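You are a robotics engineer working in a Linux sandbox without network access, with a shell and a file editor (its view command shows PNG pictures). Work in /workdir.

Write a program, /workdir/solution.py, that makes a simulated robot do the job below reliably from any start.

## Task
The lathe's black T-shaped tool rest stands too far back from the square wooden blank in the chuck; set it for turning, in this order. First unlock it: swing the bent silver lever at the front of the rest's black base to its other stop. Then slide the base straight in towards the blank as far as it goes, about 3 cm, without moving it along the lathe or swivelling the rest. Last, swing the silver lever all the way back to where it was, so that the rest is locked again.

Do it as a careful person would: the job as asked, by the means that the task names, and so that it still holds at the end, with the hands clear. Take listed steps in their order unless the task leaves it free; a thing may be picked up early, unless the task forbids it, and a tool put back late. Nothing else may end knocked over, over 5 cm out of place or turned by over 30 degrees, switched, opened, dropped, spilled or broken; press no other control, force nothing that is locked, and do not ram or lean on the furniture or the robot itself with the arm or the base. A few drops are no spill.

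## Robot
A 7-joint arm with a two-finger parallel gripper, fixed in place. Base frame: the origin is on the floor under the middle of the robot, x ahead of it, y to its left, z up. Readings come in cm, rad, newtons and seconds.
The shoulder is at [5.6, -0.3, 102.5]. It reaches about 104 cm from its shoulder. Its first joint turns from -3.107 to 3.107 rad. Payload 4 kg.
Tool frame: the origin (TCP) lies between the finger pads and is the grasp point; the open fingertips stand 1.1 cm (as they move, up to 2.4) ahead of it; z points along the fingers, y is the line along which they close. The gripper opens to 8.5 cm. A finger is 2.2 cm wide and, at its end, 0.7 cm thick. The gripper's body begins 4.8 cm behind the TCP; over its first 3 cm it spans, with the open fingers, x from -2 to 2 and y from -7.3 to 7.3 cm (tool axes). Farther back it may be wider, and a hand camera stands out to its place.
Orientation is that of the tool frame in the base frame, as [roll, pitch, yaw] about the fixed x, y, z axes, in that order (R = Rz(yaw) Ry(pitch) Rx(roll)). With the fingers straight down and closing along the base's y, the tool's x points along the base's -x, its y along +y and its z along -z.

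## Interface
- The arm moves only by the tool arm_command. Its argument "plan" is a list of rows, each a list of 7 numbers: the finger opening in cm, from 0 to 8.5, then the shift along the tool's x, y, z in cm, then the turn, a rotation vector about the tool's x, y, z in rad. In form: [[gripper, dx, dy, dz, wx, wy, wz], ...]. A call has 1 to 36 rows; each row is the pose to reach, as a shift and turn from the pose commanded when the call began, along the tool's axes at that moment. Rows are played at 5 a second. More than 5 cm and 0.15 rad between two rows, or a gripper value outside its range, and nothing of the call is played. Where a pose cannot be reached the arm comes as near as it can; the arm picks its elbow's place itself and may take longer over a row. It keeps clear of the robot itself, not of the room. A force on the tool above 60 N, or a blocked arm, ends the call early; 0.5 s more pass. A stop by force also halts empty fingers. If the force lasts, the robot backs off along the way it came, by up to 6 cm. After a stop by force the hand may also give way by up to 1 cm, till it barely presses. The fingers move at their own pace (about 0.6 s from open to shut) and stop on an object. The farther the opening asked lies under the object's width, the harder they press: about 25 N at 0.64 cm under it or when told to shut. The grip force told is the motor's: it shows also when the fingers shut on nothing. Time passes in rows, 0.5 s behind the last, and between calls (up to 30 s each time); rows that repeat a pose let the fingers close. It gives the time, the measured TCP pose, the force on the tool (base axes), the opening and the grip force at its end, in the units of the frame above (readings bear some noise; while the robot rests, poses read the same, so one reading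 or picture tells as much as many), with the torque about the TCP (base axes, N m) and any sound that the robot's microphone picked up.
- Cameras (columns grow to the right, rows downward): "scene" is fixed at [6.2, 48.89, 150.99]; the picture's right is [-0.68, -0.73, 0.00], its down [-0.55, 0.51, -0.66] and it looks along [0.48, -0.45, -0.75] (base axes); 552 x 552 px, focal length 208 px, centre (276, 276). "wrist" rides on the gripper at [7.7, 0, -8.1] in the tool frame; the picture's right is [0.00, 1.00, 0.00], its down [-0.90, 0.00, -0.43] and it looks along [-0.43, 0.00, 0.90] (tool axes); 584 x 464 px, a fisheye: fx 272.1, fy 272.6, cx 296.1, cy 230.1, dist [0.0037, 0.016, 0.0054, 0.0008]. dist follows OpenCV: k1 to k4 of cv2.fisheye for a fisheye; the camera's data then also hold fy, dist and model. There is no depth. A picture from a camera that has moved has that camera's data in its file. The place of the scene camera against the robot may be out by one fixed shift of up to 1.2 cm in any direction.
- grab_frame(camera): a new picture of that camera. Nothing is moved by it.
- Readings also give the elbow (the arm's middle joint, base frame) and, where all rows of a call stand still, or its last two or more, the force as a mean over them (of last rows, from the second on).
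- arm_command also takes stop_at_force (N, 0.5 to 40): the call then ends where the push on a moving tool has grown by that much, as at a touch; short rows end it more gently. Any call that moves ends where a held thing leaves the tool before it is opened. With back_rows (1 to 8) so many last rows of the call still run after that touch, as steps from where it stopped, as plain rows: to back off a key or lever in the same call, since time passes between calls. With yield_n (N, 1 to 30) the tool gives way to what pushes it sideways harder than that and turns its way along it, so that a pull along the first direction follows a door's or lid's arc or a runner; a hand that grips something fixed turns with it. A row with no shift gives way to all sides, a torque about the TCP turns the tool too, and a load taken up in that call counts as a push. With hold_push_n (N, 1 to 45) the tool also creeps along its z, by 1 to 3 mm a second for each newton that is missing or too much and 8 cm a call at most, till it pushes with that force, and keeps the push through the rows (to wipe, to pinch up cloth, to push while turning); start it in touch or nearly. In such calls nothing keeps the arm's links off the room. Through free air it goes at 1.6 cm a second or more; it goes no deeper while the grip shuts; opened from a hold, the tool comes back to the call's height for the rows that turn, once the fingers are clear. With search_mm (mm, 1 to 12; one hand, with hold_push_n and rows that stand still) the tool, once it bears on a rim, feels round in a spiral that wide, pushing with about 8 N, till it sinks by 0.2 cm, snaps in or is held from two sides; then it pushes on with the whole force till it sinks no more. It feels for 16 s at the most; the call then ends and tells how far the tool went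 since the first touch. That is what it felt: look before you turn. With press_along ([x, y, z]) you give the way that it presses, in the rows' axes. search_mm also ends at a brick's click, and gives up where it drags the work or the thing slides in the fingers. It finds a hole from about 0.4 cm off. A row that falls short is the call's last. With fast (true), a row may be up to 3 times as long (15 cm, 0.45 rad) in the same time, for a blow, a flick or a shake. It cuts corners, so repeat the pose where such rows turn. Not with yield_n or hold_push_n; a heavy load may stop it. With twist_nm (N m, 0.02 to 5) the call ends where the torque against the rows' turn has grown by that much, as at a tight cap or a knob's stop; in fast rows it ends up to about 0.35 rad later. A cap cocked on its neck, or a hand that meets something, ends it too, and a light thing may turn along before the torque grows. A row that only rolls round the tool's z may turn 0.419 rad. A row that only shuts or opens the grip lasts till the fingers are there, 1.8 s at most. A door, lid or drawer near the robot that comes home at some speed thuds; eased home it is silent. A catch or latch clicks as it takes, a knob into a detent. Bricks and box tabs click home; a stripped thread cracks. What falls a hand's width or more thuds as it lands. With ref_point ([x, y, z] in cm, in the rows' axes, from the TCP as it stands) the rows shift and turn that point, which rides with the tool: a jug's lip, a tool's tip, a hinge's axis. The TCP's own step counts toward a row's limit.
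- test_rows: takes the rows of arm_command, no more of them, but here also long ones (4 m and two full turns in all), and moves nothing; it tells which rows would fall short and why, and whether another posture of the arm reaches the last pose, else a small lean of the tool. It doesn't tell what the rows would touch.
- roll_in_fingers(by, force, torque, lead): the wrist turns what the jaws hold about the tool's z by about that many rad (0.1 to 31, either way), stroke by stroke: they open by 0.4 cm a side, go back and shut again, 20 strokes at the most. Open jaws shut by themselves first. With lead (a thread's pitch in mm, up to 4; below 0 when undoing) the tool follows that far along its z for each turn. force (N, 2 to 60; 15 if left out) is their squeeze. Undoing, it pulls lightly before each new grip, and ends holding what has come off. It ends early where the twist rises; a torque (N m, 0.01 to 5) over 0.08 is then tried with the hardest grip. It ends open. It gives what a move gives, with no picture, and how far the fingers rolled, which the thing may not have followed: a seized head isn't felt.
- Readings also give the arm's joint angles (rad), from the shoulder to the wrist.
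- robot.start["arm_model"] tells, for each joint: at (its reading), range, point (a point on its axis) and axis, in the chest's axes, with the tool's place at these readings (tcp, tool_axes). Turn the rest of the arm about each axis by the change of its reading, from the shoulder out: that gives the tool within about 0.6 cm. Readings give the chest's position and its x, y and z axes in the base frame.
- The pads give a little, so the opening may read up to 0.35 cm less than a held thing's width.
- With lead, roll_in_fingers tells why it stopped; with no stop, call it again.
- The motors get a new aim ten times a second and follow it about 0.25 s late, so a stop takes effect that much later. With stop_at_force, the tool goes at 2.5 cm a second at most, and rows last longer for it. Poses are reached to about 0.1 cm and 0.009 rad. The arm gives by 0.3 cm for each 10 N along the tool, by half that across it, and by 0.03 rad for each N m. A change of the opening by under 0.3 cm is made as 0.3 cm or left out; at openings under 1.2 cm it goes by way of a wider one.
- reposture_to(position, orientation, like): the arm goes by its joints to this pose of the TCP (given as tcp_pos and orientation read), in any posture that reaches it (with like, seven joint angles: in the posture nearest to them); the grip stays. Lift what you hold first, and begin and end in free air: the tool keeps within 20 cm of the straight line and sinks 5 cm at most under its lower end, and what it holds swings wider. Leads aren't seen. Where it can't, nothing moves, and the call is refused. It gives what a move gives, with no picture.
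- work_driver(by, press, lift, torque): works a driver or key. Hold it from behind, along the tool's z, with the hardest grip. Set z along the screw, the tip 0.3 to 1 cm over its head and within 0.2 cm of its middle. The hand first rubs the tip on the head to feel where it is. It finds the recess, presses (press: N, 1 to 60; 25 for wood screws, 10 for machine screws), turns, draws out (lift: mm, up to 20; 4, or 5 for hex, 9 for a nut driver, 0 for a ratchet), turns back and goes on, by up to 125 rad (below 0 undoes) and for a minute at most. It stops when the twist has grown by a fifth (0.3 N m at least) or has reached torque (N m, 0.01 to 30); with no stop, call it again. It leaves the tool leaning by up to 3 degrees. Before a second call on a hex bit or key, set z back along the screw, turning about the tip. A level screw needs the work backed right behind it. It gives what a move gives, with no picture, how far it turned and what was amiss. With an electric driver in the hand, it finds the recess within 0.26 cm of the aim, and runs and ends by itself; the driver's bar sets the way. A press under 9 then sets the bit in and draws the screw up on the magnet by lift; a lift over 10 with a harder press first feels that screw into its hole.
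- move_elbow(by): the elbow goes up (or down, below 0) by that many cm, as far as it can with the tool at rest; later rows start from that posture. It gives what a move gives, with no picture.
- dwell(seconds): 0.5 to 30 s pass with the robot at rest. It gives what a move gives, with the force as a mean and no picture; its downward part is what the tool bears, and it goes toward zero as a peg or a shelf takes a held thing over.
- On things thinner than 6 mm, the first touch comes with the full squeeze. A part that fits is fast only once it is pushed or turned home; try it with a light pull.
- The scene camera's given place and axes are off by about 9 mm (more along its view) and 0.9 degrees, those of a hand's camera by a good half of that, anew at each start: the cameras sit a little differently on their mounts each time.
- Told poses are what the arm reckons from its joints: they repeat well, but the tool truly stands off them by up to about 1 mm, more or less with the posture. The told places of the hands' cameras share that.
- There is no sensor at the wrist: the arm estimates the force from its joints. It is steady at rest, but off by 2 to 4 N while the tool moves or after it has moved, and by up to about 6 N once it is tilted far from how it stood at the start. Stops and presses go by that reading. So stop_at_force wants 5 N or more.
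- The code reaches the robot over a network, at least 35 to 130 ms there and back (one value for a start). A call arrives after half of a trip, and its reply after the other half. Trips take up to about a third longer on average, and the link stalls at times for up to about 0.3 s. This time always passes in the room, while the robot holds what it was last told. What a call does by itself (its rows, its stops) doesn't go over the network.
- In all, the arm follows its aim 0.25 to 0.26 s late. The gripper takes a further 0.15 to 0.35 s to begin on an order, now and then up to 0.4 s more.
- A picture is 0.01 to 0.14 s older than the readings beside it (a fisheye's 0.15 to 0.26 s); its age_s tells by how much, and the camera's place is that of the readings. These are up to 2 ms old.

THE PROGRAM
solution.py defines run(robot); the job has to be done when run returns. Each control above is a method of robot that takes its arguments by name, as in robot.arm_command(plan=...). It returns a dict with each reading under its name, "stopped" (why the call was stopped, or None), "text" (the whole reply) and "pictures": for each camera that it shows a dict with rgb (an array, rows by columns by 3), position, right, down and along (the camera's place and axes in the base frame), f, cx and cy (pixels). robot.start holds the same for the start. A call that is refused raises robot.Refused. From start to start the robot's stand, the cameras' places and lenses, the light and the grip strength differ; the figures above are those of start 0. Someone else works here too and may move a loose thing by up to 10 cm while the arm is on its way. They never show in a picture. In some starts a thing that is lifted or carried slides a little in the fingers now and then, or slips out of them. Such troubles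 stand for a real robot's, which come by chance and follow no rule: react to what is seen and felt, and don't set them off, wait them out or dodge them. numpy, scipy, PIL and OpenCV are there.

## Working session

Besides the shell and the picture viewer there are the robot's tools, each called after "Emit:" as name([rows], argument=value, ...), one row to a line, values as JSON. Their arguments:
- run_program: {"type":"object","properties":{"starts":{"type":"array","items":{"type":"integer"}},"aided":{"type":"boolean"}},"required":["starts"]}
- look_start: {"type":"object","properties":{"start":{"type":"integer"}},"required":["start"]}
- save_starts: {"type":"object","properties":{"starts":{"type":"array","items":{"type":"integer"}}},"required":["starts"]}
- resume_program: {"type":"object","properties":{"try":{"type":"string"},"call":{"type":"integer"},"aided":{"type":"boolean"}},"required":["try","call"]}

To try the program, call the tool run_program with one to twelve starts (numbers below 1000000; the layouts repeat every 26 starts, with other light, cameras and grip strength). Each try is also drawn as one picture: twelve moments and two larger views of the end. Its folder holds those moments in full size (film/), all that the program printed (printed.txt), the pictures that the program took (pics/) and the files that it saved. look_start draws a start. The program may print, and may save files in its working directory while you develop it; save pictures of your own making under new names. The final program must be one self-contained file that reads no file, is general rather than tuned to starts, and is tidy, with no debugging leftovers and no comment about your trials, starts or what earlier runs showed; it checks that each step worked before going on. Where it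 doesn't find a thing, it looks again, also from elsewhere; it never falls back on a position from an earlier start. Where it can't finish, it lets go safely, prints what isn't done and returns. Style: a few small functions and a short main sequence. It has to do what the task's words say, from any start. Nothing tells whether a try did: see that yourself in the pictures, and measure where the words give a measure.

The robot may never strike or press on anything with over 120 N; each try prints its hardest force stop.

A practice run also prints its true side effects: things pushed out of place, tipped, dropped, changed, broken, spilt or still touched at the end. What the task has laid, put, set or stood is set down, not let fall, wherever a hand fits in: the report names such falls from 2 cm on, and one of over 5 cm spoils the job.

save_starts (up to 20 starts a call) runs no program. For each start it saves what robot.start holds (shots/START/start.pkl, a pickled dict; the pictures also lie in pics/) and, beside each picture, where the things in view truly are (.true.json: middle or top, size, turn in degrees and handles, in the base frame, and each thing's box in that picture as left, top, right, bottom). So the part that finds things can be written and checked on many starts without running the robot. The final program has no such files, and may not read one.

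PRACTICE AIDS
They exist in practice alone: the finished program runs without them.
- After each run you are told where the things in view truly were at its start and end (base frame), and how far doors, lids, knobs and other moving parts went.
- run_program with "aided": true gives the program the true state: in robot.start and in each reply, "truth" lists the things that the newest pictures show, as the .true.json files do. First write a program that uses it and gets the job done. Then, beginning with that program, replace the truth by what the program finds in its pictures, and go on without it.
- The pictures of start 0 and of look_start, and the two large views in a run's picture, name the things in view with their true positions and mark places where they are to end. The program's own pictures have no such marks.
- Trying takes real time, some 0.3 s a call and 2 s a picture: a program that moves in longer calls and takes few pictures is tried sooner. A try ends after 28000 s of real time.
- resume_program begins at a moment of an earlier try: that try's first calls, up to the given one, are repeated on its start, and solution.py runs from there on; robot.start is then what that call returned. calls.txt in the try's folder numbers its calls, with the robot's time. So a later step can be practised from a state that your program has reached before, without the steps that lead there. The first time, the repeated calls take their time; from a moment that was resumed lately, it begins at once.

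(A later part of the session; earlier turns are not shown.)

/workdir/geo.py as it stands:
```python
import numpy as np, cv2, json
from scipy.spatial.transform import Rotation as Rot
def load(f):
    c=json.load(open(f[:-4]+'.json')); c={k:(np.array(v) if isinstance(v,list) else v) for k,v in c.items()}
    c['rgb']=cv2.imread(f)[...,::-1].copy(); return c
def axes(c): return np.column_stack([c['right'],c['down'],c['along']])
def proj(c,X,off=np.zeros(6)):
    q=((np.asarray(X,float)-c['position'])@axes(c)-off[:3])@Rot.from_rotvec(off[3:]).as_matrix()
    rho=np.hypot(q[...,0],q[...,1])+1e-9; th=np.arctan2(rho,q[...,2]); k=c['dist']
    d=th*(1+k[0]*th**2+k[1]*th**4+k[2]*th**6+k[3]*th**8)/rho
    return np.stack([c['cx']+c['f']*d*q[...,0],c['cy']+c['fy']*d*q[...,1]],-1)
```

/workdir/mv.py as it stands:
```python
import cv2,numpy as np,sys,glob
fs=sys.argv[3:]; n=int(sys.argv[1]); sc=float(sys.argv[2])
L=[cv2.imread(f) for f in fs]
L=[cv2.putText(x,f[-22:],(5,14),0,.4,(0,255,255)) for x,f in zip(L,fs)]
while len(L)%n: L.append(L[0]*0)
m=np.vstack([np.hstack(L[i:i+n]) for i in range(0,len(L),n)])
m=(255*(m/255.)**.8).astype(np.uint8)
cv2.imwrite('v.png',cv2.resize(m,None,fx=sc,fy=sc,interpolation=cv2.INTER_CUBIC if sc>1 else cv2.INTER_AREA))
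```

Emit:
run_program(starts=[0,7,11,14], aided=true)

```text
start 0: the program ran to its end; ended at 21 s after 21 calls; force stops 0; side effects: none; picture: runs/006_start0/film.png
truly, at the start (base frame, cm): tool rest base lever middle [57.4, -11.1, 100.0], turned to -0.0 degrees (shut 0.0, open 60.0); tool rest base middle [64.8, -9.1, 102.9], slid to 3.0 (shut 0.0, open 3.0); tool rest post lever middle [60.7, -12.4, 106.0], turned to 0.0 degrees (shut 0.0, open 70.0); lathe switch middle [58.7, -40.9, 96.5], turned to -16.0 degrees (shut -16.0, open 16.0); tool rest middle [62.1, -9.6, 110.4], turned to -0.0 degrees (shut -60.0, open 60.0); speed dial middle [58.2, -45.6, 96.7], turned to 0.0 degrees (shut 0.0, open 270.0)
truly, at the end (base frame, cm): tool rest base lever middle [57.4, -11.1, 100.0], turned to -0.0 degrees (shut 0.0, open 60.0); tool rest base middle [64.8, -9.1, 102.9], slid to 3.0 (shut 0.0, open 3.0); tool rest post lever middle [60.7, -12.4, 106.0], turned to 0.0 degrees (shut 0.0, open 70.0); tool rest post middle [61.6, -8.9, 104.7], slid to -0.0 (shut 0.0, open 2.2); tool rest middle [62.1, -9.6, 110.4], turned to -0.0 degrees (shut -60.0, open 60.0); clump of shavings on the lathe bed by the tailstoc middle [66.9, -14.1, 101.4], turned -90.0 degrees; live centre middle [70.0, -15.8, 113.0], turned to -0.0 degrees (shut 0.0, open 360.0); tailstock quill middle [70.0, -20.7, 113.0], slid to -0.0 (shut 0.0, open 4.0); tailstock middle [70.5, -23.4, 106.8], slid to 0.0 (shut 0.0, open 20.0); clump of shavings on the lathe bed under the blank middle [67.1, -1.9, 101.3], turned -90.0 degrees; walnut blank middle [70.0, -5.6, 113.0], turned -90.0 degrees; clump of shavings before the tool rest middle [59.5, -6.2,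 86.8], turned -90.0 degrees; clump of shavings before the tailstock middle [60.8, -27.2, 86.9], turned -90.0 degrees; second chuck jaw middle [67.3, 3.3, 113.5], slid to 0.0 (shut 0.0, open 0.3); clump of shavings on the lathe bed by the headstoc middle [66.8, 5.0, 101.8], turned -90.0 degrees; tailstock screw handwheel middle [69.9, -34.0, 112.9], turned to -0.0 degrees (shut 0.0, open 360.0)
truly, parts that move: tool rest base lever turns from 0 (shut) to 60 (open) degrees: -0 at the start, -0 to -0 on the way, -0 at the end; tool rest base slides from 0 (shut) to 30 (open) mm: 30 at the start, 30 to 30 on the way, 30 at the end; tool rest post lever turns from 0 (shut) to 70 (open) degrees: 0 at the start, 0 to 0 on the way, 0 at the end; lathe switch turns from -16 (shut) to 16 (open) degrees: -16 at the start, -16 to -16 on the way, -16 at the end; tool rest turns from -60 (shut) to 60 (open) degrees: -0 at the start, -0 to -0 on the way, -0 at the end; speed dial turns from 0 (shut) to 270 (open) degrees: 0 at the start, 0 to 0 on the way, 0 at the end; tool rest post slides from 0 (shut) to 22 (open) mm: -0 at the start, -0 to -0 on the way, -0 at the end; live centre turns from 0 (shut) to 360 (open) degrees: -0 at the start, -0 to -0 on the way, -0 at the end
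PIVOT [58.5, -9.1, 102.5] -0.0
  > 4.2 [23.46, -26.74, 119.05] F [0.3, 0.3, 2.7] T [0.19, 0.18, 0.0] g 8.53 0.0 q [-1.9, -0.5, -0.3, 1.9, -0.6, 1.1, -2.5] el [13.0, 21.0, 138.0] None []  base lever=-0.0 base=3.0 []
LOOK survey -47
  > 7.4 [34.53, -14.57, 119.02] F [0.7, -0.5, 3.4] T [0.07, 0.34, -0.11] g 8.53 0.2 q [-1.6, -0.6, -0.4, 1.9, -0.7, 1.3, -2.3] el [7.0, 24.0, 137.0] None []  base lever=-0.0 base=3.0 []
LOOK survey -17
  > 10.5 [37.93, 1.8, 119.06] F [0.4, 0.5, 2.5] T [-0.09, 0.25, -0.07] g 8.53 0.0 q [-1.5, -0.7, -0.4, 1.9, -0.9, 1.6, -2.0] el [5.0, 28.0, 134.0] None []  base lever=-0.0 base=3.0 []
LOOK survey 13
  > 12.9 [43.53, -12.08, 111.53] F [1.1, 0.6, 2.2] T [-0.15, 0.31, -0.05] g 8.53 0.2 q [-1.8, -0.3, -0.8, 2.0, -0.9, 1.1, -1.9] el [9.0, 14.0, 142.0] None []  base lever=-0.0 base=3.0 []
LOOK near
  > 15.1 [48.52, -17.03, 106.55] F [2.0, 0.5, 2.2] T [-0.21, 0.5, -0.1] g 8.53 0.1 q [-1.7, 0.3, -1.0, 2.0, -0.8, 0.8, -1.4] el [4.0, -14.0, 142.0] None []  base lever=-0.0 base=3.0 []
LOOK near
  > 17.7 [49.48, -16.01, 102.55] F [1.7, 1.4, 2.5] T [-0.15, 0.39, -0.24] g 8.53 0.1 q [-1.9, 0.9, -1.5, 2.3, -1.0, -0.0, -0.3] el [-5.0, -31.0, 128.0] None []  base lever=-0.0 base=3.0 []
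LOOK near
  > 20.3 [50.56, -15.14, 106.57] F [0.9, -1.3, 3.4] T [0.0, 0.44, 0.04] g 8.53 0.0 q [-1.9, 0.6, -1.6, 2.2, -0.7, 0.0, -0.1] el [-3.0, -22.0, 137.0] None []  base lever=-0.0 base=3.0 []
LOOK near

start 7: the program ran to its end; ended at 18 s after 18 calls; force stops 0; side effects: none; picture: runs/006_start7/film.png
truly, at the start (base frame, cm): tool rest base lever middle [18.6, -55.5, 100.0], turned to -0.0 degrees (shut 0.0, open 60.0); tool rest base middle [25.3, -59.3, 102.9], slid to 3.0 (shut 0.0, open 3.0); tool rest middle [23.0, -57.7, 110.4], turned to -0.0 degrees (shut -60.0, open 60.0)
truly, at the end (base frame, cm): tool rest base lever middle [18.6, -55.5, 100.0], turned to -0.0 degrees (shut 0.0, open 60.0); tool rest base middle [25.3, -59.3, 102.9], slid to 3.0 (shut 0.0, open 3.0); tool rest post lever middle [20.1, -58.7, 106.0], turned to 0.0 degrees (shut 0.0, open 70.0); tool rest post middle [23.1, -56.9, 104.7], slid to -0.0 (shut 0.0, open 2.2); tool rest middle [23.0, -57.7, 110.4], turned to -0.0 degrees (shut -60.0, open 60.0); clump of shavings on the lathe bed by the tailstoc middle [23.2, -64.3, 101.4], turned -135.0 degrees; live centre middle [24.2, -67.8, 113.0], turned to -0.0 degrees (shut 0.0, open 360.0); tailstock quill middle [20.7, -71.2, 113.0], slid to -0.0 (shut 0.0, open 4.0); tailstock middle [19.2, -73.4, 106.8], slid to 0.0 (shut 0.0, open 20.0); clump of shavings on the lathe bed under the blank middle [32.0, -55.8, 101.3], turned -135.0 degrees; walnut blank middle [31.4, -60.5, 113.0], turned -135.0 degrees; clump of shavings before the tool rest middle [23.5, -53.5, 86.8], turned -135.0 degrees; clump of shavings before the tailstock middle [9.6, -69.2, 86.9], turned -135.0 degrees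; second chuck jaw middle [35.8, -52.3, 113.5], slid to 0.0 (shut 0.0, open 0.3); clump of shavings on the lathe bed by the headstoc middle [36.6, -50.7, 101.8], turned -135.0 degrees; tailstock screw handwheel middle [11.3, -80.5, 112.9], turned to -0.0 degrees (shut 0.0, open 360.0)
truly, parts that move: tool rest base lever turns from 0 (shut) to 60 (open) degrees: -0 at the start, -0 to -0 on the way, -0 at the end; tool rest base slides from 0 (shut) to 30 (open) mm: 30 at the start, 30 to 30 on the way, 30 at the end; tool rest turns from -60 (shut) to 60 (open) degrees: -0 at the start, -0 to -0 on the way, -0 at the end; tool rest post lever turns from 0 (shut) to 70 (open) degrees: 0 at the start, 0 to 0 on the way, 0 at the end; tool rest post slides from 0 (shut) to 22 (open) mm: -0 at the start, -0 to -0 on the way, -0 at the end; second chuck jaw slides from 0 (shut) to 3 (open) mm: 0 at the start, 0 to 0 on the way, 0 at the end; chuck scroll ring turns from 0 (shut) to 150 (open) degrees: 0 at the start, 0 to 0 on the way, 0 at the end; live centre turns from 0 (shut) to 360 (open) degrees: -0 at the start, -0 to -0 on the way, -0 at the end
PIVOT [20.8, -54.9, 102.5] -45.0
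  > 4.0 [-9.52, -27.96, 118.99] F [-2.1, -0.6, 0.2] T [-0.27, -0.33, 0.08] g 8.51 0.0 q [-2.4, -0.5, -0.1, 2.0, -0.2, 1.0, -2.9] el [20.0, 14.0, 140.0] None []  base lever=-0.0 base=3.0 []
LOOK survey -44
  > 6.5 [6.58, -32.02, 119.01] F [-2.0, -0.4, 0.6] T [-0.21, -0.17, 0.2] g 8.51 0.1 q [-2.2, -0.5, -0.2, 2.0, -0.4, 1.0, -2.7] el [17.0, 17.0, 139.0] None []  base lever=-0.0 base=3.0 []
LOOK survey -14
  > 9.1 [8.06, -46.46, 111.47] F [0.8, 1.0, 0.4] T [-0.24, 0.3, -0.15] g 8.51 0.1 q [-1.9, 0.1, 0.0, 1.7, -0.7, 1.1, -1.8] el [4.0, -4.0, 144.0] None []  base lever=-0.0 base=3.0 []
LOOK near
  > 11.4 [8.03, -53.44, 106.5] F [1.5, 1.9, 0.8] T [-0.15, 0.41, -0.17] g 8.51 0.0 q [-2.1, 0.5, -0.1, 1.5, -0.9, 1.3, -1.2] el [-5.0, -18.0, 139.0] None []  base lever=-0.0 base=3.0 []
LOOK near
  > 14.1 [9.42, -53.51, 102.47] F [2.2, 2.7, 0.7] T [-0.15, 0.24, -0.34] g 8.51 0.1 q [-2.3, 0.6, -0.3, 1.8, -1.2, 1.1, -0.1] el [-9.0, -17.0, 138.0] None []  base lever=-0.0 base=3.0 []
LOOK near
  > 16.7 [10.88, -53.5, 106.49] F [1.2, 2.0, -0.7] T [-0.07, 0.03, -0.4] g 8.51 0.0 q [-2.3, 0.4, -0.4, 1.8, -1.2, 1.0, 0.5] el [-5.0, -13.0, 141.0] None []  base lever=-0.0 base=3.0 []
LOOK near

start 11: the program ran to its end; ended at 14 s after 18 calls; force stops 0; side effects: none; picture: runs/006_start11/film.png
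truly, at the start (base frame, cm): tool rest base lever middle [62.4, -11.1, 100.0], turned to -0.0 degrees (shut 0.0, open 60.0); tool rest base middle [69.8, -9.1, 102.9], slid to 3.0 (shut 0.0, open 3.0); tool rest middle [67.1, -9.6, 110.4], turned to -0.0 degrees (shut -60.0, open 60.0); second chuck jaw middle [72.3, 3.3, 113.5], slid to 0.0 (shut 0.0, open 0.3); tool rest post lever middle [65.7, -12.4, 106.0], turned to 0.0 degrees (shut 0.0, open 70.0); chuck scroll ring middle [75.0, 5.9, 113.0], turned to 0.0 degrees (shut 0.0, open 150.0); spindle handwheel middle [75.0, 14.1, 113.0], turned to 0.0 degrees (shut 0.0, open 360.0); clump of shavings on the lathe bed by the headstoc middle [71.8, 5.0, 101.8], turned -90.0 degrees; walnut blank middle [75.0, -5.6, 113.0], turned -90.0 degrees; clump of shavings on the lathe bed under the blank middle [72.1, -1.9, 101.3], turned -90.0 degrees; belt tension lever middle [67.2, 8.7, 92.2], turned to -0.0 degrees (shut 0.0, open 80.0); live centre middle [75.0, -15.8, 113.0], turned to -0.0 degrees (shut 0.0, open 360.0)
truly, at the end (base frame, cm): tool rest base lever middle [62.4, -11.1, 100.0], turned to -0.0 degrees (shut 0.0, open 60.0); tool rest base middle [69.8, -9.1, 102.9], slid to 3.0 (shut 0.0, open 3.0); tool rest post lever middle [65.7, -12.4, 106.0], turned to 0.0 degrees (shut 0.0, open 70.0); tool rest post middle [66.6, -8.9, 104.7], slid to -0.0 (shut 0.0, open 2.2); tool rest middle [67.1, -9.6, 110.4], turned to -0.0 degrees (shut -60.0, open 60.0); clump of shavings on the lathe bed by the tailstoc middle [71.9, -14.1, 101.4], turned -90.0 degrees; live centre middle [75.0, -15.8, 113.0], turned to -0.0 degrees (shut 0.0, open 360.0); tailstock middle [75.5, -23.4, 106.8], slid to 0.0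 (shut 0.0, open 20.0); clump of shavings on the lathe bed under the blank middle [72.1, -1.9, 101.3], turned -90.0 degrees; clump of shavings before the tool rest middle [64.5, -6.2, 86.8], turned -90.0 degrees; clump of shavings before the tailstock middle [65.8, -27.2, 86.9], turned -90.0 degrees; walnut blank middle [75.0, -5.6, 113.0], turned -90.0 degrees; lathe switch middle [63.7, -40.9, 96.5], turned to -16.0 degrees (shut -16.0, open 16.0); quill lever middle [79.8, -20.8, 114.3], turned to -0.0 degrees (shut 0.0, open 60.0); tailstock screw handwheel middle [74.9, -34.0, 112.9], turned to -0.0 degrees (shut 0.0, open 360.0); clump of shavings on the lathe bed by the headstoc middle [71.8, 5.0, 101.8], turned -90.0 degrees
truly, parts that move: tool rest base lever turns from 0 (shut) to 60 (open) degrees: -0 at the start, -0 to -0 on the way, -0 at the end; tool rest base slides from 0 (shut) to 30 (open) mm: 30 at the start, 30 to 30 on the way, 30 at the end; tool rest turns from -60 (shut) to 60 (open) degrees: -0 at the start, -0 to -0 on the way, -0 at the end; second chuck jaw slides from 0 (shut) to 3 (open) mm: 0 at the start, 0 to 0 on the way, 0 at the end; tool rest post lever turns from 0 (shut) to 70 (open) degrees: 0 at the start, 0 to 0 on the way, 0 at the end; chuck scroll ring turns from 0 (shut) to 150 (open) degrees: 0 at the start, 0 to 0 on the way, 0 at the end; spindle handwheel turns from 0 (shut) to 360 (open) degrees: 0 at the start, 0 to 0 on the way, 0 at the end; belt tension lever turns from 0 (shut) to 80 (open) degrees: -0 at the start, -0 to -0 on the way, -0 at the end
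PIVOT [63.5, -9.1, 102.5] -0.0
  > 1.8 [37.22, 7.06, 119.03] F [1.6, 3.1, -0.6] T [-0.01, 0.32, -0.25] g 8.51 0.0 q [1.6, -0.7, 0.4, 2.0, 0.8, 1.4, 2.2] el [8.0, -26.0, 135.0] None []  base lever=-0.0 base=3.0 []
LOOK survey 22
  > 4.5 [36.56, -9.56, 118.99] F [1.9, 1.5, -0.1] T [-0.03, 0.53, -0.1] g 8.51 0.1 q [1.3, -0.8, 0.4, 2.0, 1.0, 1.6, 2.0] el [0.0, -28.0, 133.0] None []  base lever=-0.0 base=3.0 []
LOOK survey -8
  > 7.0 [48.52, -12.08, 111.41] F [1.1, 1.9, -1.3] T [-0.09, 0.29, -0.16] g 8.51 0.1 q [1.6, -1.0, 0.9, 2.0, 1.2, 1.4, 2.4] el [9.0, -34.0, 127.0] None []  base lever=-0.0 base=3.0 []
LOOK near
  > 9.3 [53.51, -17.11, 106.44] F [1.9, 1.3, -0.8] T [0.16, 0.27, -0.13] g 8.51 0.0 q [1.7, -1.5, 0.8, 1.9, 1.3, 1.3, 3.0] el [11.0, -42.0, 106.0] None []  base lever=-0.0 base=3.0 []
LOOK near
  > 11.6 [53.7, -16.86, 105.53] F [-0.8, 1.5, -0.1] T [0.22, 0.1, -0.27] g 8.51 0.1 q [1.9, -1.7, 0.6, 2.0, 1.6, 1.6, 3.1] el [19.0, -40.0, 98.0] None ['out of reach, approached as far as the arm can: row 2 (row 2: joint 7 at its end (1 is at the shoulder); short by 0.4 cm and 0.087 rad)']  base lever=-0.0 base=3.0 []
LOOK near
  > 13.4 [53.7, -16.86, 105.54] F [-0.6, 1.3, -0.1] T [0.23, 0.11, -0.23] g 8.51 0.1 q [1.9, -1.7, 0.6, 2.0, 1.6, 1.6, 3.1] el [19.0, -40.0, 98.0] None ['out of reach, approached as far as the arm can: row 1 (row 1: joint 7 at its end (1 is at the shoulder); short by 0.7 cm and 0.122 rad)']  base lever=-0.0 base=3.0 []
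LOOK near

start 14: the program ran to its end; ended at 21 s after 21 calls; force stops 0; side effects: none; picture: runs/006_start14/film.png
truly, at the start (base frame, cm): tool rest base lever middle [39.8, -48.4, 100.0], turned to -0.0 degrees (shut 0.0, open 60.0); tool rest base middle [46.5, -52.2, 102.9], slid to 3.0 (shut 0.0, open 3.0)
truly, at the end (base frame, cm): tool rest base lever middle [39.8, -48.4, 100.0], turned to -0.0 degrees (shut 0.0, open 60.0); tool rest base middle [46.5, -52.2, 102.9], slid to 3.0 (shut 0.0, open 3.0); tool rest post lever middle [41.3, -51.7, 106.0], turned to 0.0 degrees (shut 0.0, open 70.0); tool rest post middle [44.3, -49.8, 104.7], slid to -0.0 (shut 0.0, open 2.2); tool rest middle [44.2, -50.7, 110.4], turned to -0.0 degrees (shut -60.0, open 60.0); clump of shavings on the lathe bed by the tailstoc middle [44.4, -57.3, 101.4], turned -135.0 degrees; live centre middle [45.4, -60.7, 113.0], turned to -0.0 degrees (shut 0.0, open 360.0); tailstock middle [40.4, -66.3, 106.8], slid to 0.0 (shut 0.0, open 20.0); clump of shavings on the lathe bed under the blank middle [53.2, -48.7, 101.3], turned -135.0 degrees; walnut blank middle [52.6, -53.4, 113.0], turned -135.0 degrees; clump of shavings before the tool rest middle [44.7, -46.5, 86.8], turned -135.0 degrees; clump of shavings before the tailstock middle [30.8, -62.2, 86.9], turned -135.0 degrees; clump of shavings on the lathe bed by the headstoc middle [57.8, -43.7, 101.8], turned -135.0 degrees; tailstock screw handwheel middle [32.5, -73.5, 112.9], turned to -0.0 degrees (shut 0.0, open 360.0); tailstock lever middle [43.1, -72.2, 104.5], turned to -0.0 degrees (shut 0.0, open 60.0); first chuck jaw middle [59.3, -47.5, 115.7], slid to 0.0 (shut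 0.0, open 0.3)
truly, parts that move: tool rest base lever turns from 0 (shut) to 60 (open) degrees: -0 at the start, -0 to -0 on the way, -0 at the end; tool rest base slides from 0 (shut) to 30 (open) mm: 30 at the start, 30 to 30 on the way, 30 at the end; tool rest post lever turns from 0 (shut) to 70 (open) degrees: 0 at the start, 0 to 0 on the way, 0 at the end; tool rest turns from -60 (shut) to 60 (open) degrees: -0 at the start, -0 to -0 on the way, -0 at the end; live centre turns from 0 (shut) to 360 (open) degrees: -0 at the start, -0 to -0 on the way, -0 at the end; tailstock quill slides from 0 (shut) to 40 (open) mm: -0 at the start, -0 to -0 on the way, -0 at the end; tool rest post slides from 0 (shut) to 22 (open) mm: -0 at the start, -0 to -0 on the way, -0 at the end; second chuck jaw slides from 0 (shut) to 3 (open) mm: 0 at the start, 0 to 0 on the way, 0 at the end
PIVOT [42.0, -47.8, 102.5] -45.0
  > 3.6 [-1.96, -30.94, 118.98] F [0.7, 0.1, -1.6] T [-0.07, 0.09, -0.24] g 8.52 0.0 q [-2.0, -0.5, -0.1, 2.0, -0.1, 1.0, -3.0] el [14.0, 18.0, 140.0] None []  base lever=-0.0 base=3.0 []
LOOK survey -51
  > 6.2 [14.69, -30.84, 119.01] F [0.3, 1.1, -1.7] T [-0.16, 0.06, -0.11] g 8.52 0.0 q [-1.9, -0.5, -0.3, 2.0, -0.4, 1.0, -2.7] el [13.0, 20.0, 139.0] None []  base lever=-0.0 base=3.0 []
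LOOK survey -21
  > 8.8 [28.87, -22.37, 119.05] F [0.3, 1.5, -0.7] T [-0.15, 0.12, -0.09] g 8.52 0.1 q [-1.7, -0.5, -0.3, 1.9, -0.6, 1.1, -2.5] el [8.0, 22.0, 138.0] None []  base lever=-0.0 base=3.0 []
LOOK survey 9
  > 11.5 [29.32, -39.36, 111.48] F [0.4, 1.9, -0.2] T [-0.15, 0.16, -0.15] g 8.52 0.0 q [-1.7, -0.1, -0.5, 1.9, -0.5, 0.7, -2.4] el [6.0, 3.0, 145.0] None []  base lever=-0.0 base=3.0 []
LOOK near
  > 14.3 [29.2, -46.41, 106.56] F [1.3, 1.9, -0.4] T [-0.05, 0.24, -0.23] g 8.52 0.1 q [-2.0, 0.3, -0.6, 1.9, -0.9, 0.8, -1.4] el [-1.0, -12.0, 142.0] None []  base lever=-0.0 base=3.0 []
LOOK near
  > 17.4 [30.62, -46.42, 102.54] F [0.6, 2.4, -0.8] T [-0.05, -0.02, -0.25] g 8.52 0.1 q [-2.4, 1.0, -1.5, 2.2, -1.1, -0.2, -0.3] el [-21.0, -22.0, 126.0] None []  base lever=-0.0 base=3.0 []
LOOK near
  > 20.3 [32.12, -46.43, 106.51] F [0.3, 2.0, -1.6] T [-0.11, -0.05, -0.24] g 8.52 0.0 q [-2.4, 0.6, -1.4, 2.1, -0.9, -0.0, -0.0] el [-12.0, -15.0, 137.0] None []  base lever=-0.0 base=3.0 []
LOOK near
```

```bash
cd /workdir; python3 mv.py 4 0.75 $(for s in 0 7 11 14; do ls runs/006_start$s/pics/*wrist.png | sed -n '2,5p'; done)
```

```text
(no output)
```

View /workdir/v.png

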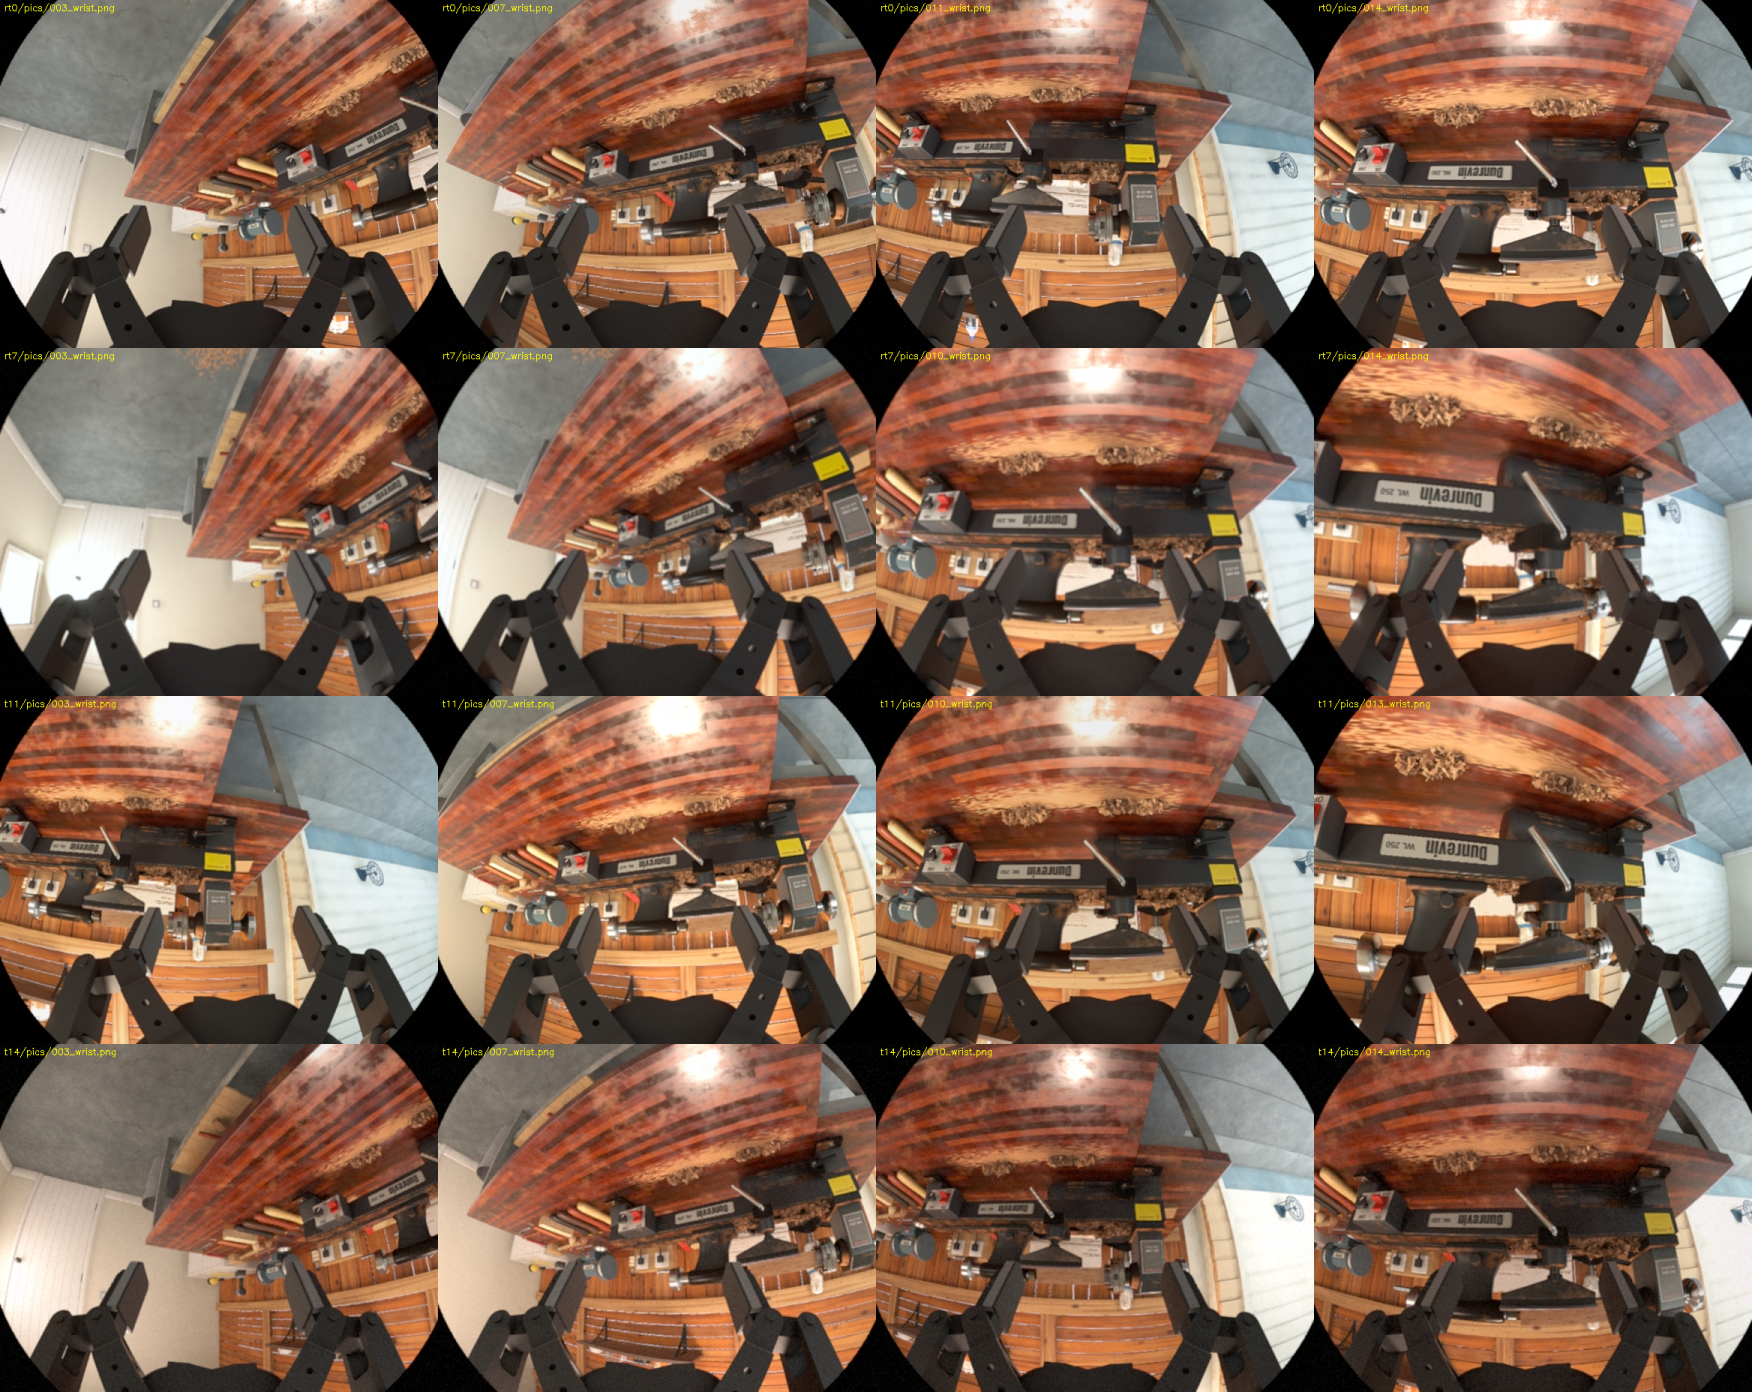

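```bash
cd /workdir; cat >> geo.py <<'E'
UP=np.array([0,0,1.])
def world(pose,X):
    X=np.asarray(X,float); c,s=np.cos(pose[3]),np.sin(pose[3])
    return np.stack([pose[0]+c*X[...,0]-s*X[...,1],pose[1]+s*X[...,0]+c*X[...,1],pose[2]+X[...,2]],-1)
def rect(c,pose,u,vr,zr,S,off=np.zeros(6)):
    V,Z=np.meshgrid(np.arange(vr[1],vr[0],-1/S),np.arange(zr[1],zr[0],-1/S))
    px=proj(c,world(pose,np.stack([V*0+u,V,Z],-1)),off).astype(np.float32)
    im=cv2.remap(c['rgb'],px[...,0],px[...,1],cv2.INTER_CUBIC)
    im=(255*(im/255.)**.7).astype(np.uint8)
    for v in range(int(np.ceil(vr[0])),int(vr[1])+1):
        for z in range(int(np.ceil(zr[0])),int(zr[1])+1):
            cv2.circle(im,(int((vr[1]-v)*S),int((zr[1]-z)*S)),2 if v%5==0 and z%5==0 else 0,(0,255,0),-1)
    return im
E
python3 -c "
from geo import *
import glob
pose=[58.5,-9.1,102.5,0]
fs=['runs/005_start0/pics/%s_wrist.png'%n for n in('002','004','007','009','012')]
cv2.imwrite('v.png',np.vstack([rect(load(f),pose,7.3,(-22,25),(-8,0),36) for f in fs])[...,::-1])"
```

```text
(no output)
```

View /workdir/v.png

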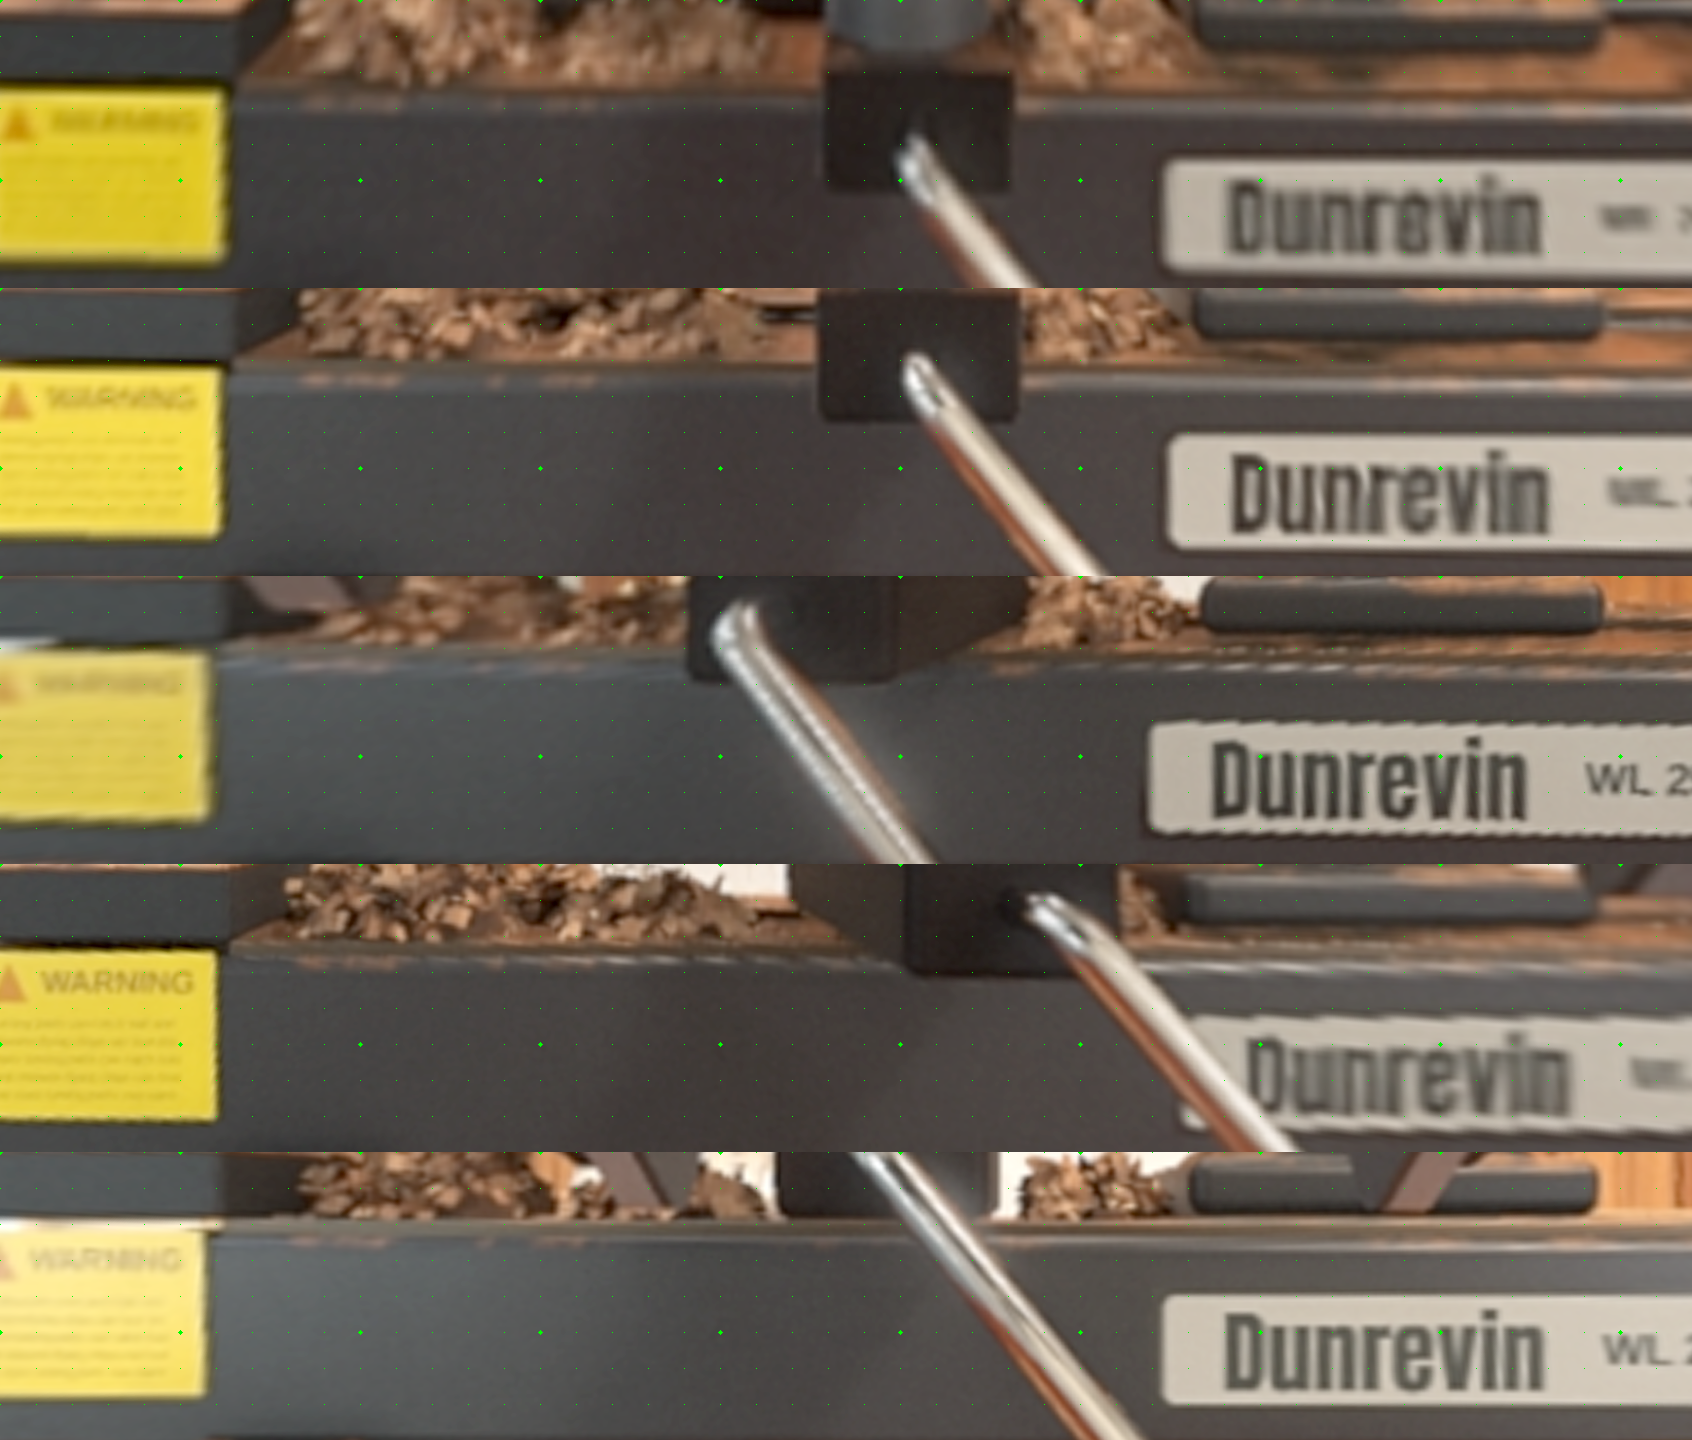

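```bash
cd /workdir; cat > calib.py <<'E'
from geo import *
import glob,re,sys
from scipy.ndimage import map_coordinates,gaussian_filter1d
from scipy.optimize import least_squares
def chans(c):
    f=c['rgb'].astype(np.float32); c['ch']=[np.minimum(f[...,0],f[...,1])-f[...,2], f.min(2)]
def samp(im,px): return map_coordinates(im,[px[...,1],px[...,0]],order=1,cval=np.nan)
def outline(m):
    u,v0,v1,z0,z1=m; P=[];N=[];T=[]
    n=int(round((v1-v0)/2.3))
    for v in np.linspace(v0,v1,2*n+1)[1::2]:
        P+=[(u,v,z0),(u,v,z1)];N+=[(0,0,-1),(0,0,1)];T+=[(0,1,0)]*2
    for z in np.linspace(z0,z1,4)[1:3]:
        P+=[(u,v0,z),(u,v1,z)];N+=[(0,-1,0),(0,1,0)];T+=[(0,0,1)]*2
    return np.array(P),np.array(N,float),np.array(T,float)
def measure(c,pose,off,M,w):
    out=[]
    for k in range(2):
        P,N,T=outline(M[k]); s=np.linspace(-w,w,41); t=np.linspace(-.5,.5,7)
        X=P[:,None,None]+N[:,None,None]*s[None,:,None,None]+T[:,None,None]*t[None,None,:,None]
        prof=samp(c['ch'][k],proj(c,world(pose,X),off)).mean(2)
        g=-gaussian_filter1d(prof,.07/(s[1]-s[0]),axis=1,order=1,mode='nearest')
        for i in range(len(P)):
            if np.isnan(g[i]).any(): continue
            j=g[i].argmax()
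            if j in(0,40) or prof[i,:j+1].max()-prof[i,j:].min()<35: continue
            d=.5*(g[i,j-1]-g[i,j+1])/(g[i,j-1]-2*g[i,j]+g[i,j+1]); x=P[i]+N[i]*(s[j]+d*(s[1]-s[0]))
            a,b,e=proj(c,world(pose,np.array([x,x+.1*T[i],x+.1*N[i]])),off); n=np.array([(b-a)[1],-(b-a)[0]]); n/=np.linalg.norm(n); n*=np.sign(n@(e-a))
            out.append((k,i,*a,*n))
    return np.array(out).reshape(-1,6)
def runs(pats):
    D=[]
    for d in sum([sorted(glob.glob(p)) for p in pats],[]):
        m=re.search(r'PIVOT \[(.*)\] (\S+)',open(d+'/printed.txt').read())
        pose=np.array([*map(float,m[1].split(',')),np.radians(float(m[2]))])
        C=[load(f) for f in sorted(glob.glob(d+'/pics/*wrist.png'))[1:]]
        for c in C: chans(c)
        D.append((d,pose,C))
    return D
if __name__=='__main__':
    D=runs(sys.argv[1:])
    M=np.array([[7,19,26,-7,-2.3],[7,-23.4,-7.4,-7.2,-4.1]],float); x=np.r_[M.ravel(),np.zeros(7*len(D))]
    for w in(1,.8,.6,.4,.4):
        M=x[:10].reshape(2,5); O=x[10:].reshape(-1,7)
        obs=[[measure(c,pose,O[i,:6],M,w) for c in C] for i,(d,pose,C) in enumerate(D)]
        def res(x,split=False):
            M=x[:10].reshape(2,5); O=x[10:].reshape(-1,7); Ps=[outline(m)[0] for m in M]; R=[]
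            for i,(d,pose,C) in enumerate(D):
                for c,o in zip(C,obs[i]):
                    X=np.array([Ps[int(k)][int(j)] for k,j in o[:,:2]]).reshape(-1,3)
                    R.append(((proj(c,world(pose,X),O[i,:6])-o[:,2:4])*o[:,4:]).sum(1)+O[i,6])
            if split: return R
            return np.concatenate(R+[(O/[.4,.4,.4,.008,.008,.008,.5]).ravel()*.5])
        x=least_squares(res,x,loss='soft_l1',f_scale=.5,x_scale=np.r_[np.ones(10),np.tile([1,1,1,.03,.03,.03,1],len(D))]).x
    np.set_printoptions(precision=3,suppress=True,linewidth=150)
    print(x[:10].reshape(2,5)); print(x[10:].reshape(-1,7))
    print([(len(r),round(float(np.median(np.abs(r))),2)) for r in res(x,True) if len(r)])
    np.save('calib.npy',x)
E
time python3 calib.py 'runs/006_*'
```

```text
Traceback (most recent call last):
  File "/workdir/calib.py", line 54, in <module>
    x=least_squares(res,x,loss='soft_l1',f_scale=.5,x_scale=np.r_[np.ones(10),np.tile([1,1,1,.03,.03,.03,1],len(D))]).x
      ~~~~~~~~~~~~~^^^^^^^^^^^^^^^^^^^^^^^^^^^^^^^^^^^^^^^^^^^^^^^^^^^^^^^^^^^^^^^^^^^^^^^^^^^^^^^^^^^^^^^^^^^^^^^^^^
  File "/workdir/calib.py", line 50, in res
    X=np.array([Ps[int(k)][int(j)] for k,j in o[:,:2]]).reshape(-1,3)
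                ~~~~~~~~~~^^^^^^^^
IndexError: index 4 is out of bounds for axis 0 with size 4

real	0m1.074s
user	0m1.227s
sys	0m0.075s
```

```bash
cd /workdir; python3 - <<'E'
s=open('calib.py').read()
s=s.replace("def outline(m):","def outline(m,k):").replace("n=int(round((v1-v0)/2.3))","n=(3,6)[k]").replace("outline(M[k])","outline(M[k],k)").replace("[outline(m)[0] for m in M]","[outline(m,k)[0] for k,m in enumerate(M)]")
s=s.replace("x_scale=np.r_[np.ones(10),np.tile([1,1,1,.03,.03,.03,1],len(D))]","x_scale='jac'")
s=s.replace("    M=np.array([[7,19,26","    cv2.imwrite('v.png',np.vstack([rect(C[3],pose,7,(-27,29),(-9,0),30) for d,pose,C in D[:4]])[...,::-1])\n    M=np.array([[7,19,26")
open('calib.py','w').write(s)
E
time python3 calib.py 'runs/006_*'
```

```text
[[  6.269  18.94   25.318  -6.393  -1.975]
 [  6.226 -23.065  -6.78   -6.565  -3.72 ]]
[[ 0.02   0.255 -0.043  0.003  0.012 -0.003  0.291]
 [-0.452 -0.231 -0.82  -0.004  0.002  0.007  0.389]
 [ 0.292 -0.464 -0.018 -0.003  0.005  0.002  0.462]
 [ 0.379  0.414 -0.089 -0.    -0.006  0.004  0.541]]
[(16, 0.13), (26, 0.14), (26, 0.2), (26, 0.22), (26, 0.2), (23, 0.17), (22, 0.1), (26, 0.13), (26, 0.14), (26, 0.15), (26, 0.22), (26, 0.09), (26, 0.07), (16, 0.04), (26, 0.1), (26, 0.2), (26, 0.15), (26, 0.17), (22, 0.2), (21, 0.12), (16, 0.1), (26, 0.17), (26, 0.1), (26, 0.15), (22, 0.08), (22, 0.11)]
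real	0m3.265s
user	0m5.117s
sys	0m0.113s
```

View /workdir/v.png

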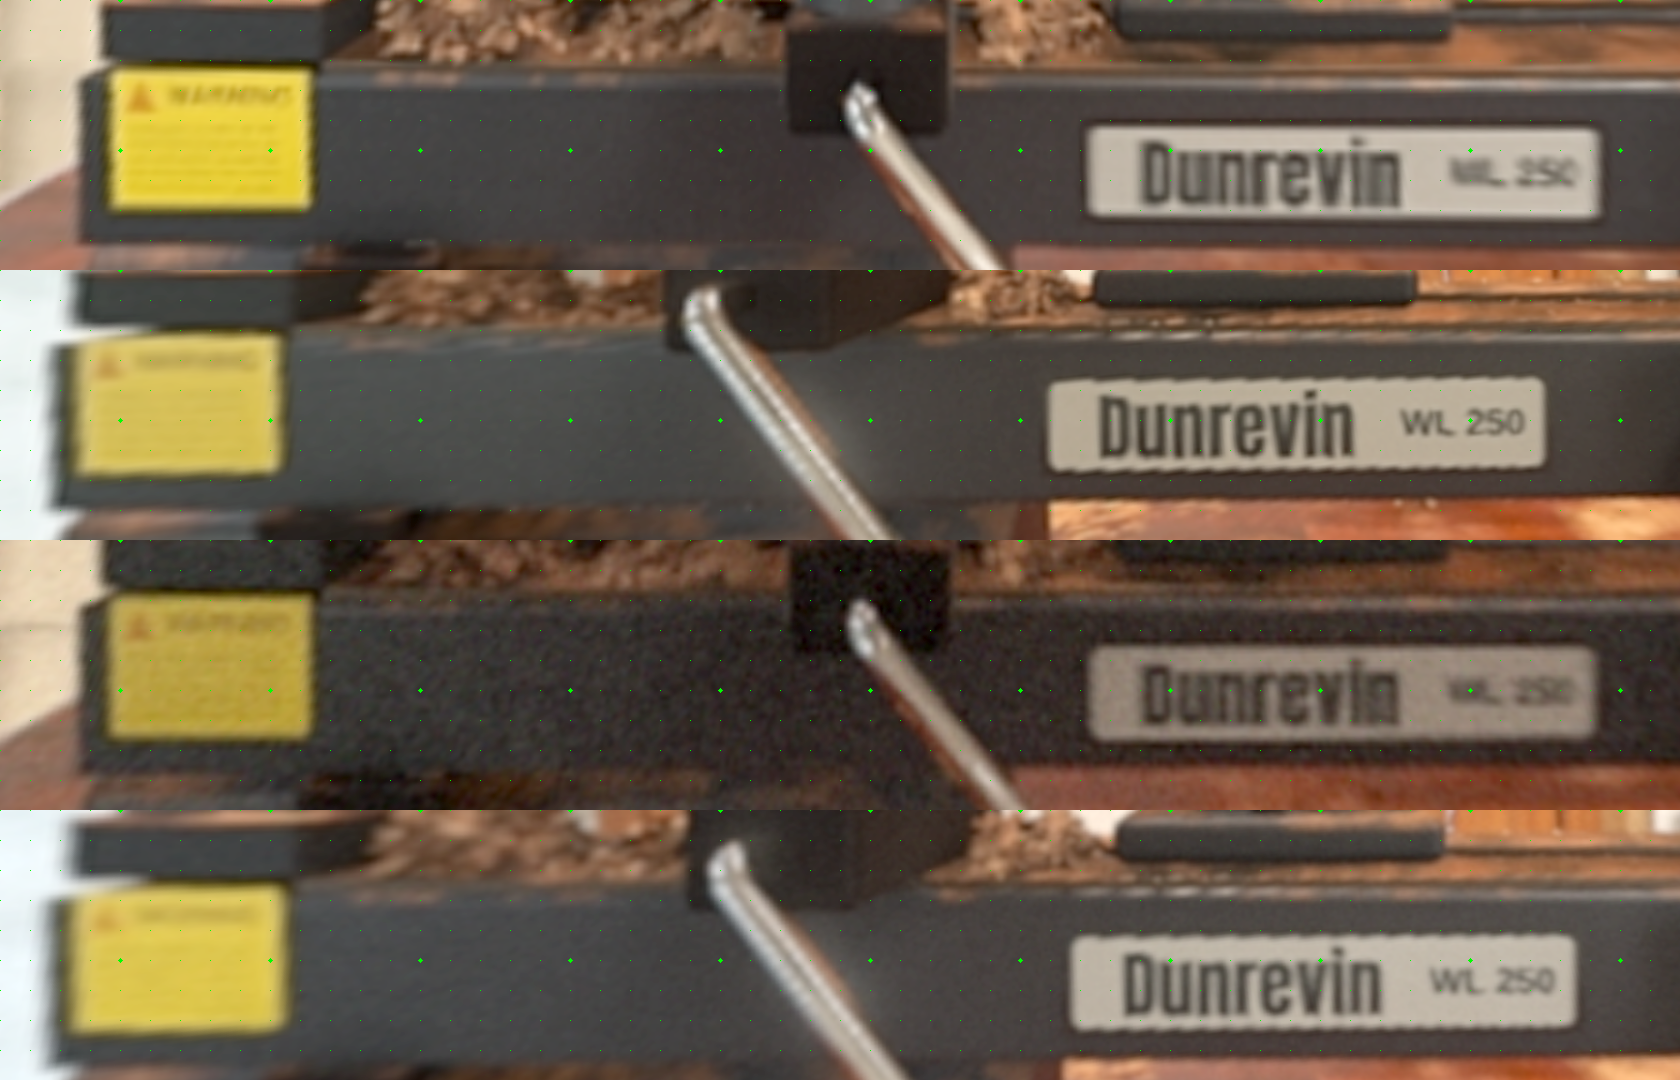

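```bash
cd /workdir; cat > tri.py <<'E'
from geo import *
from scipy.optimize import least_squares
x=np.load('calib.npy'); off=x[10:16]; pose=[58.5,-9.1,102.5,0]
C={n:load(f'runs/005_start0/pics/{n}_wrist.png') for n in('004','007','009','012')}
F={'tip':{'004':(234.9,176.5),'007':(272.1,177.5),'009':(231.5,191.9)},
'post':{'004':(244.5,292.9),'007':(282.1,319.5),'009':(247.5,317.5),'012':(279.5,359.1)},
'f1':{'004':(266.9,235.9),'007':(291.9,250.1),'009':(276.1,251.9),'012':(299.9,273.1)},
'f2':{'004':(313.9,235.9),'007':(337.5,252.9),'009':(326.5,247.1),'012':(363.1,272.5)},
'f3':{'004':(266.1,266.5),'007':(291.9,286.5),'009':(275.5,285.5),'012':(301.5,315.5)},
'f4':{'004':(314.9,266.5),'007':(337.9,286.1),'009':(326.5,284.5),'012':(363.9,316.5)},
'collar top':{'004':(292.5,297),'007':(306.5,315.5),'009':(310,316),'012':(331,345)}}
for k,o in F.items():
    r=least_squares(lambda X:np.concatenate([proj(C[n],world(pose,X),off)-p for n,p in o.items()]),np.zeros(3))
    print(k,r.x.round(2),np.abs(r.fun).max().round(1), np.hypot(*r.x[1:]).round(2), np.degrees(np.arctan2(-r.x[1],-r.x[2])).round(1))
cv2.imwrite('v.png',np.vstack([np.hstack([rect(C[n],pose,u,(-7,3),(-7,6),42,off) for n in C]) for u in(-1.5,0.)])[...,::-1])
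E
python3 tri.py
```

```text
tip [-1.62 -5.25 -6.46] 2.0 8.32 39.1
post [-0.67 -3.86  4.08] 0.9 5.62 136.6
f1 [ 1.24 -2.34 -1.55] 1.3 2.8 56.5
f2 [ 1.24  2.22 -1.57] 0.9 2.72 -54.8
f3 [ 1.16 -2.3   1.44] 1.2 2.71 122.1
f4 [1.07 2.19 1.5 ] 2.4 2.65 -124.4
collar top [3.01 0.07 4.06] 1.4 4.07 -179.0
```

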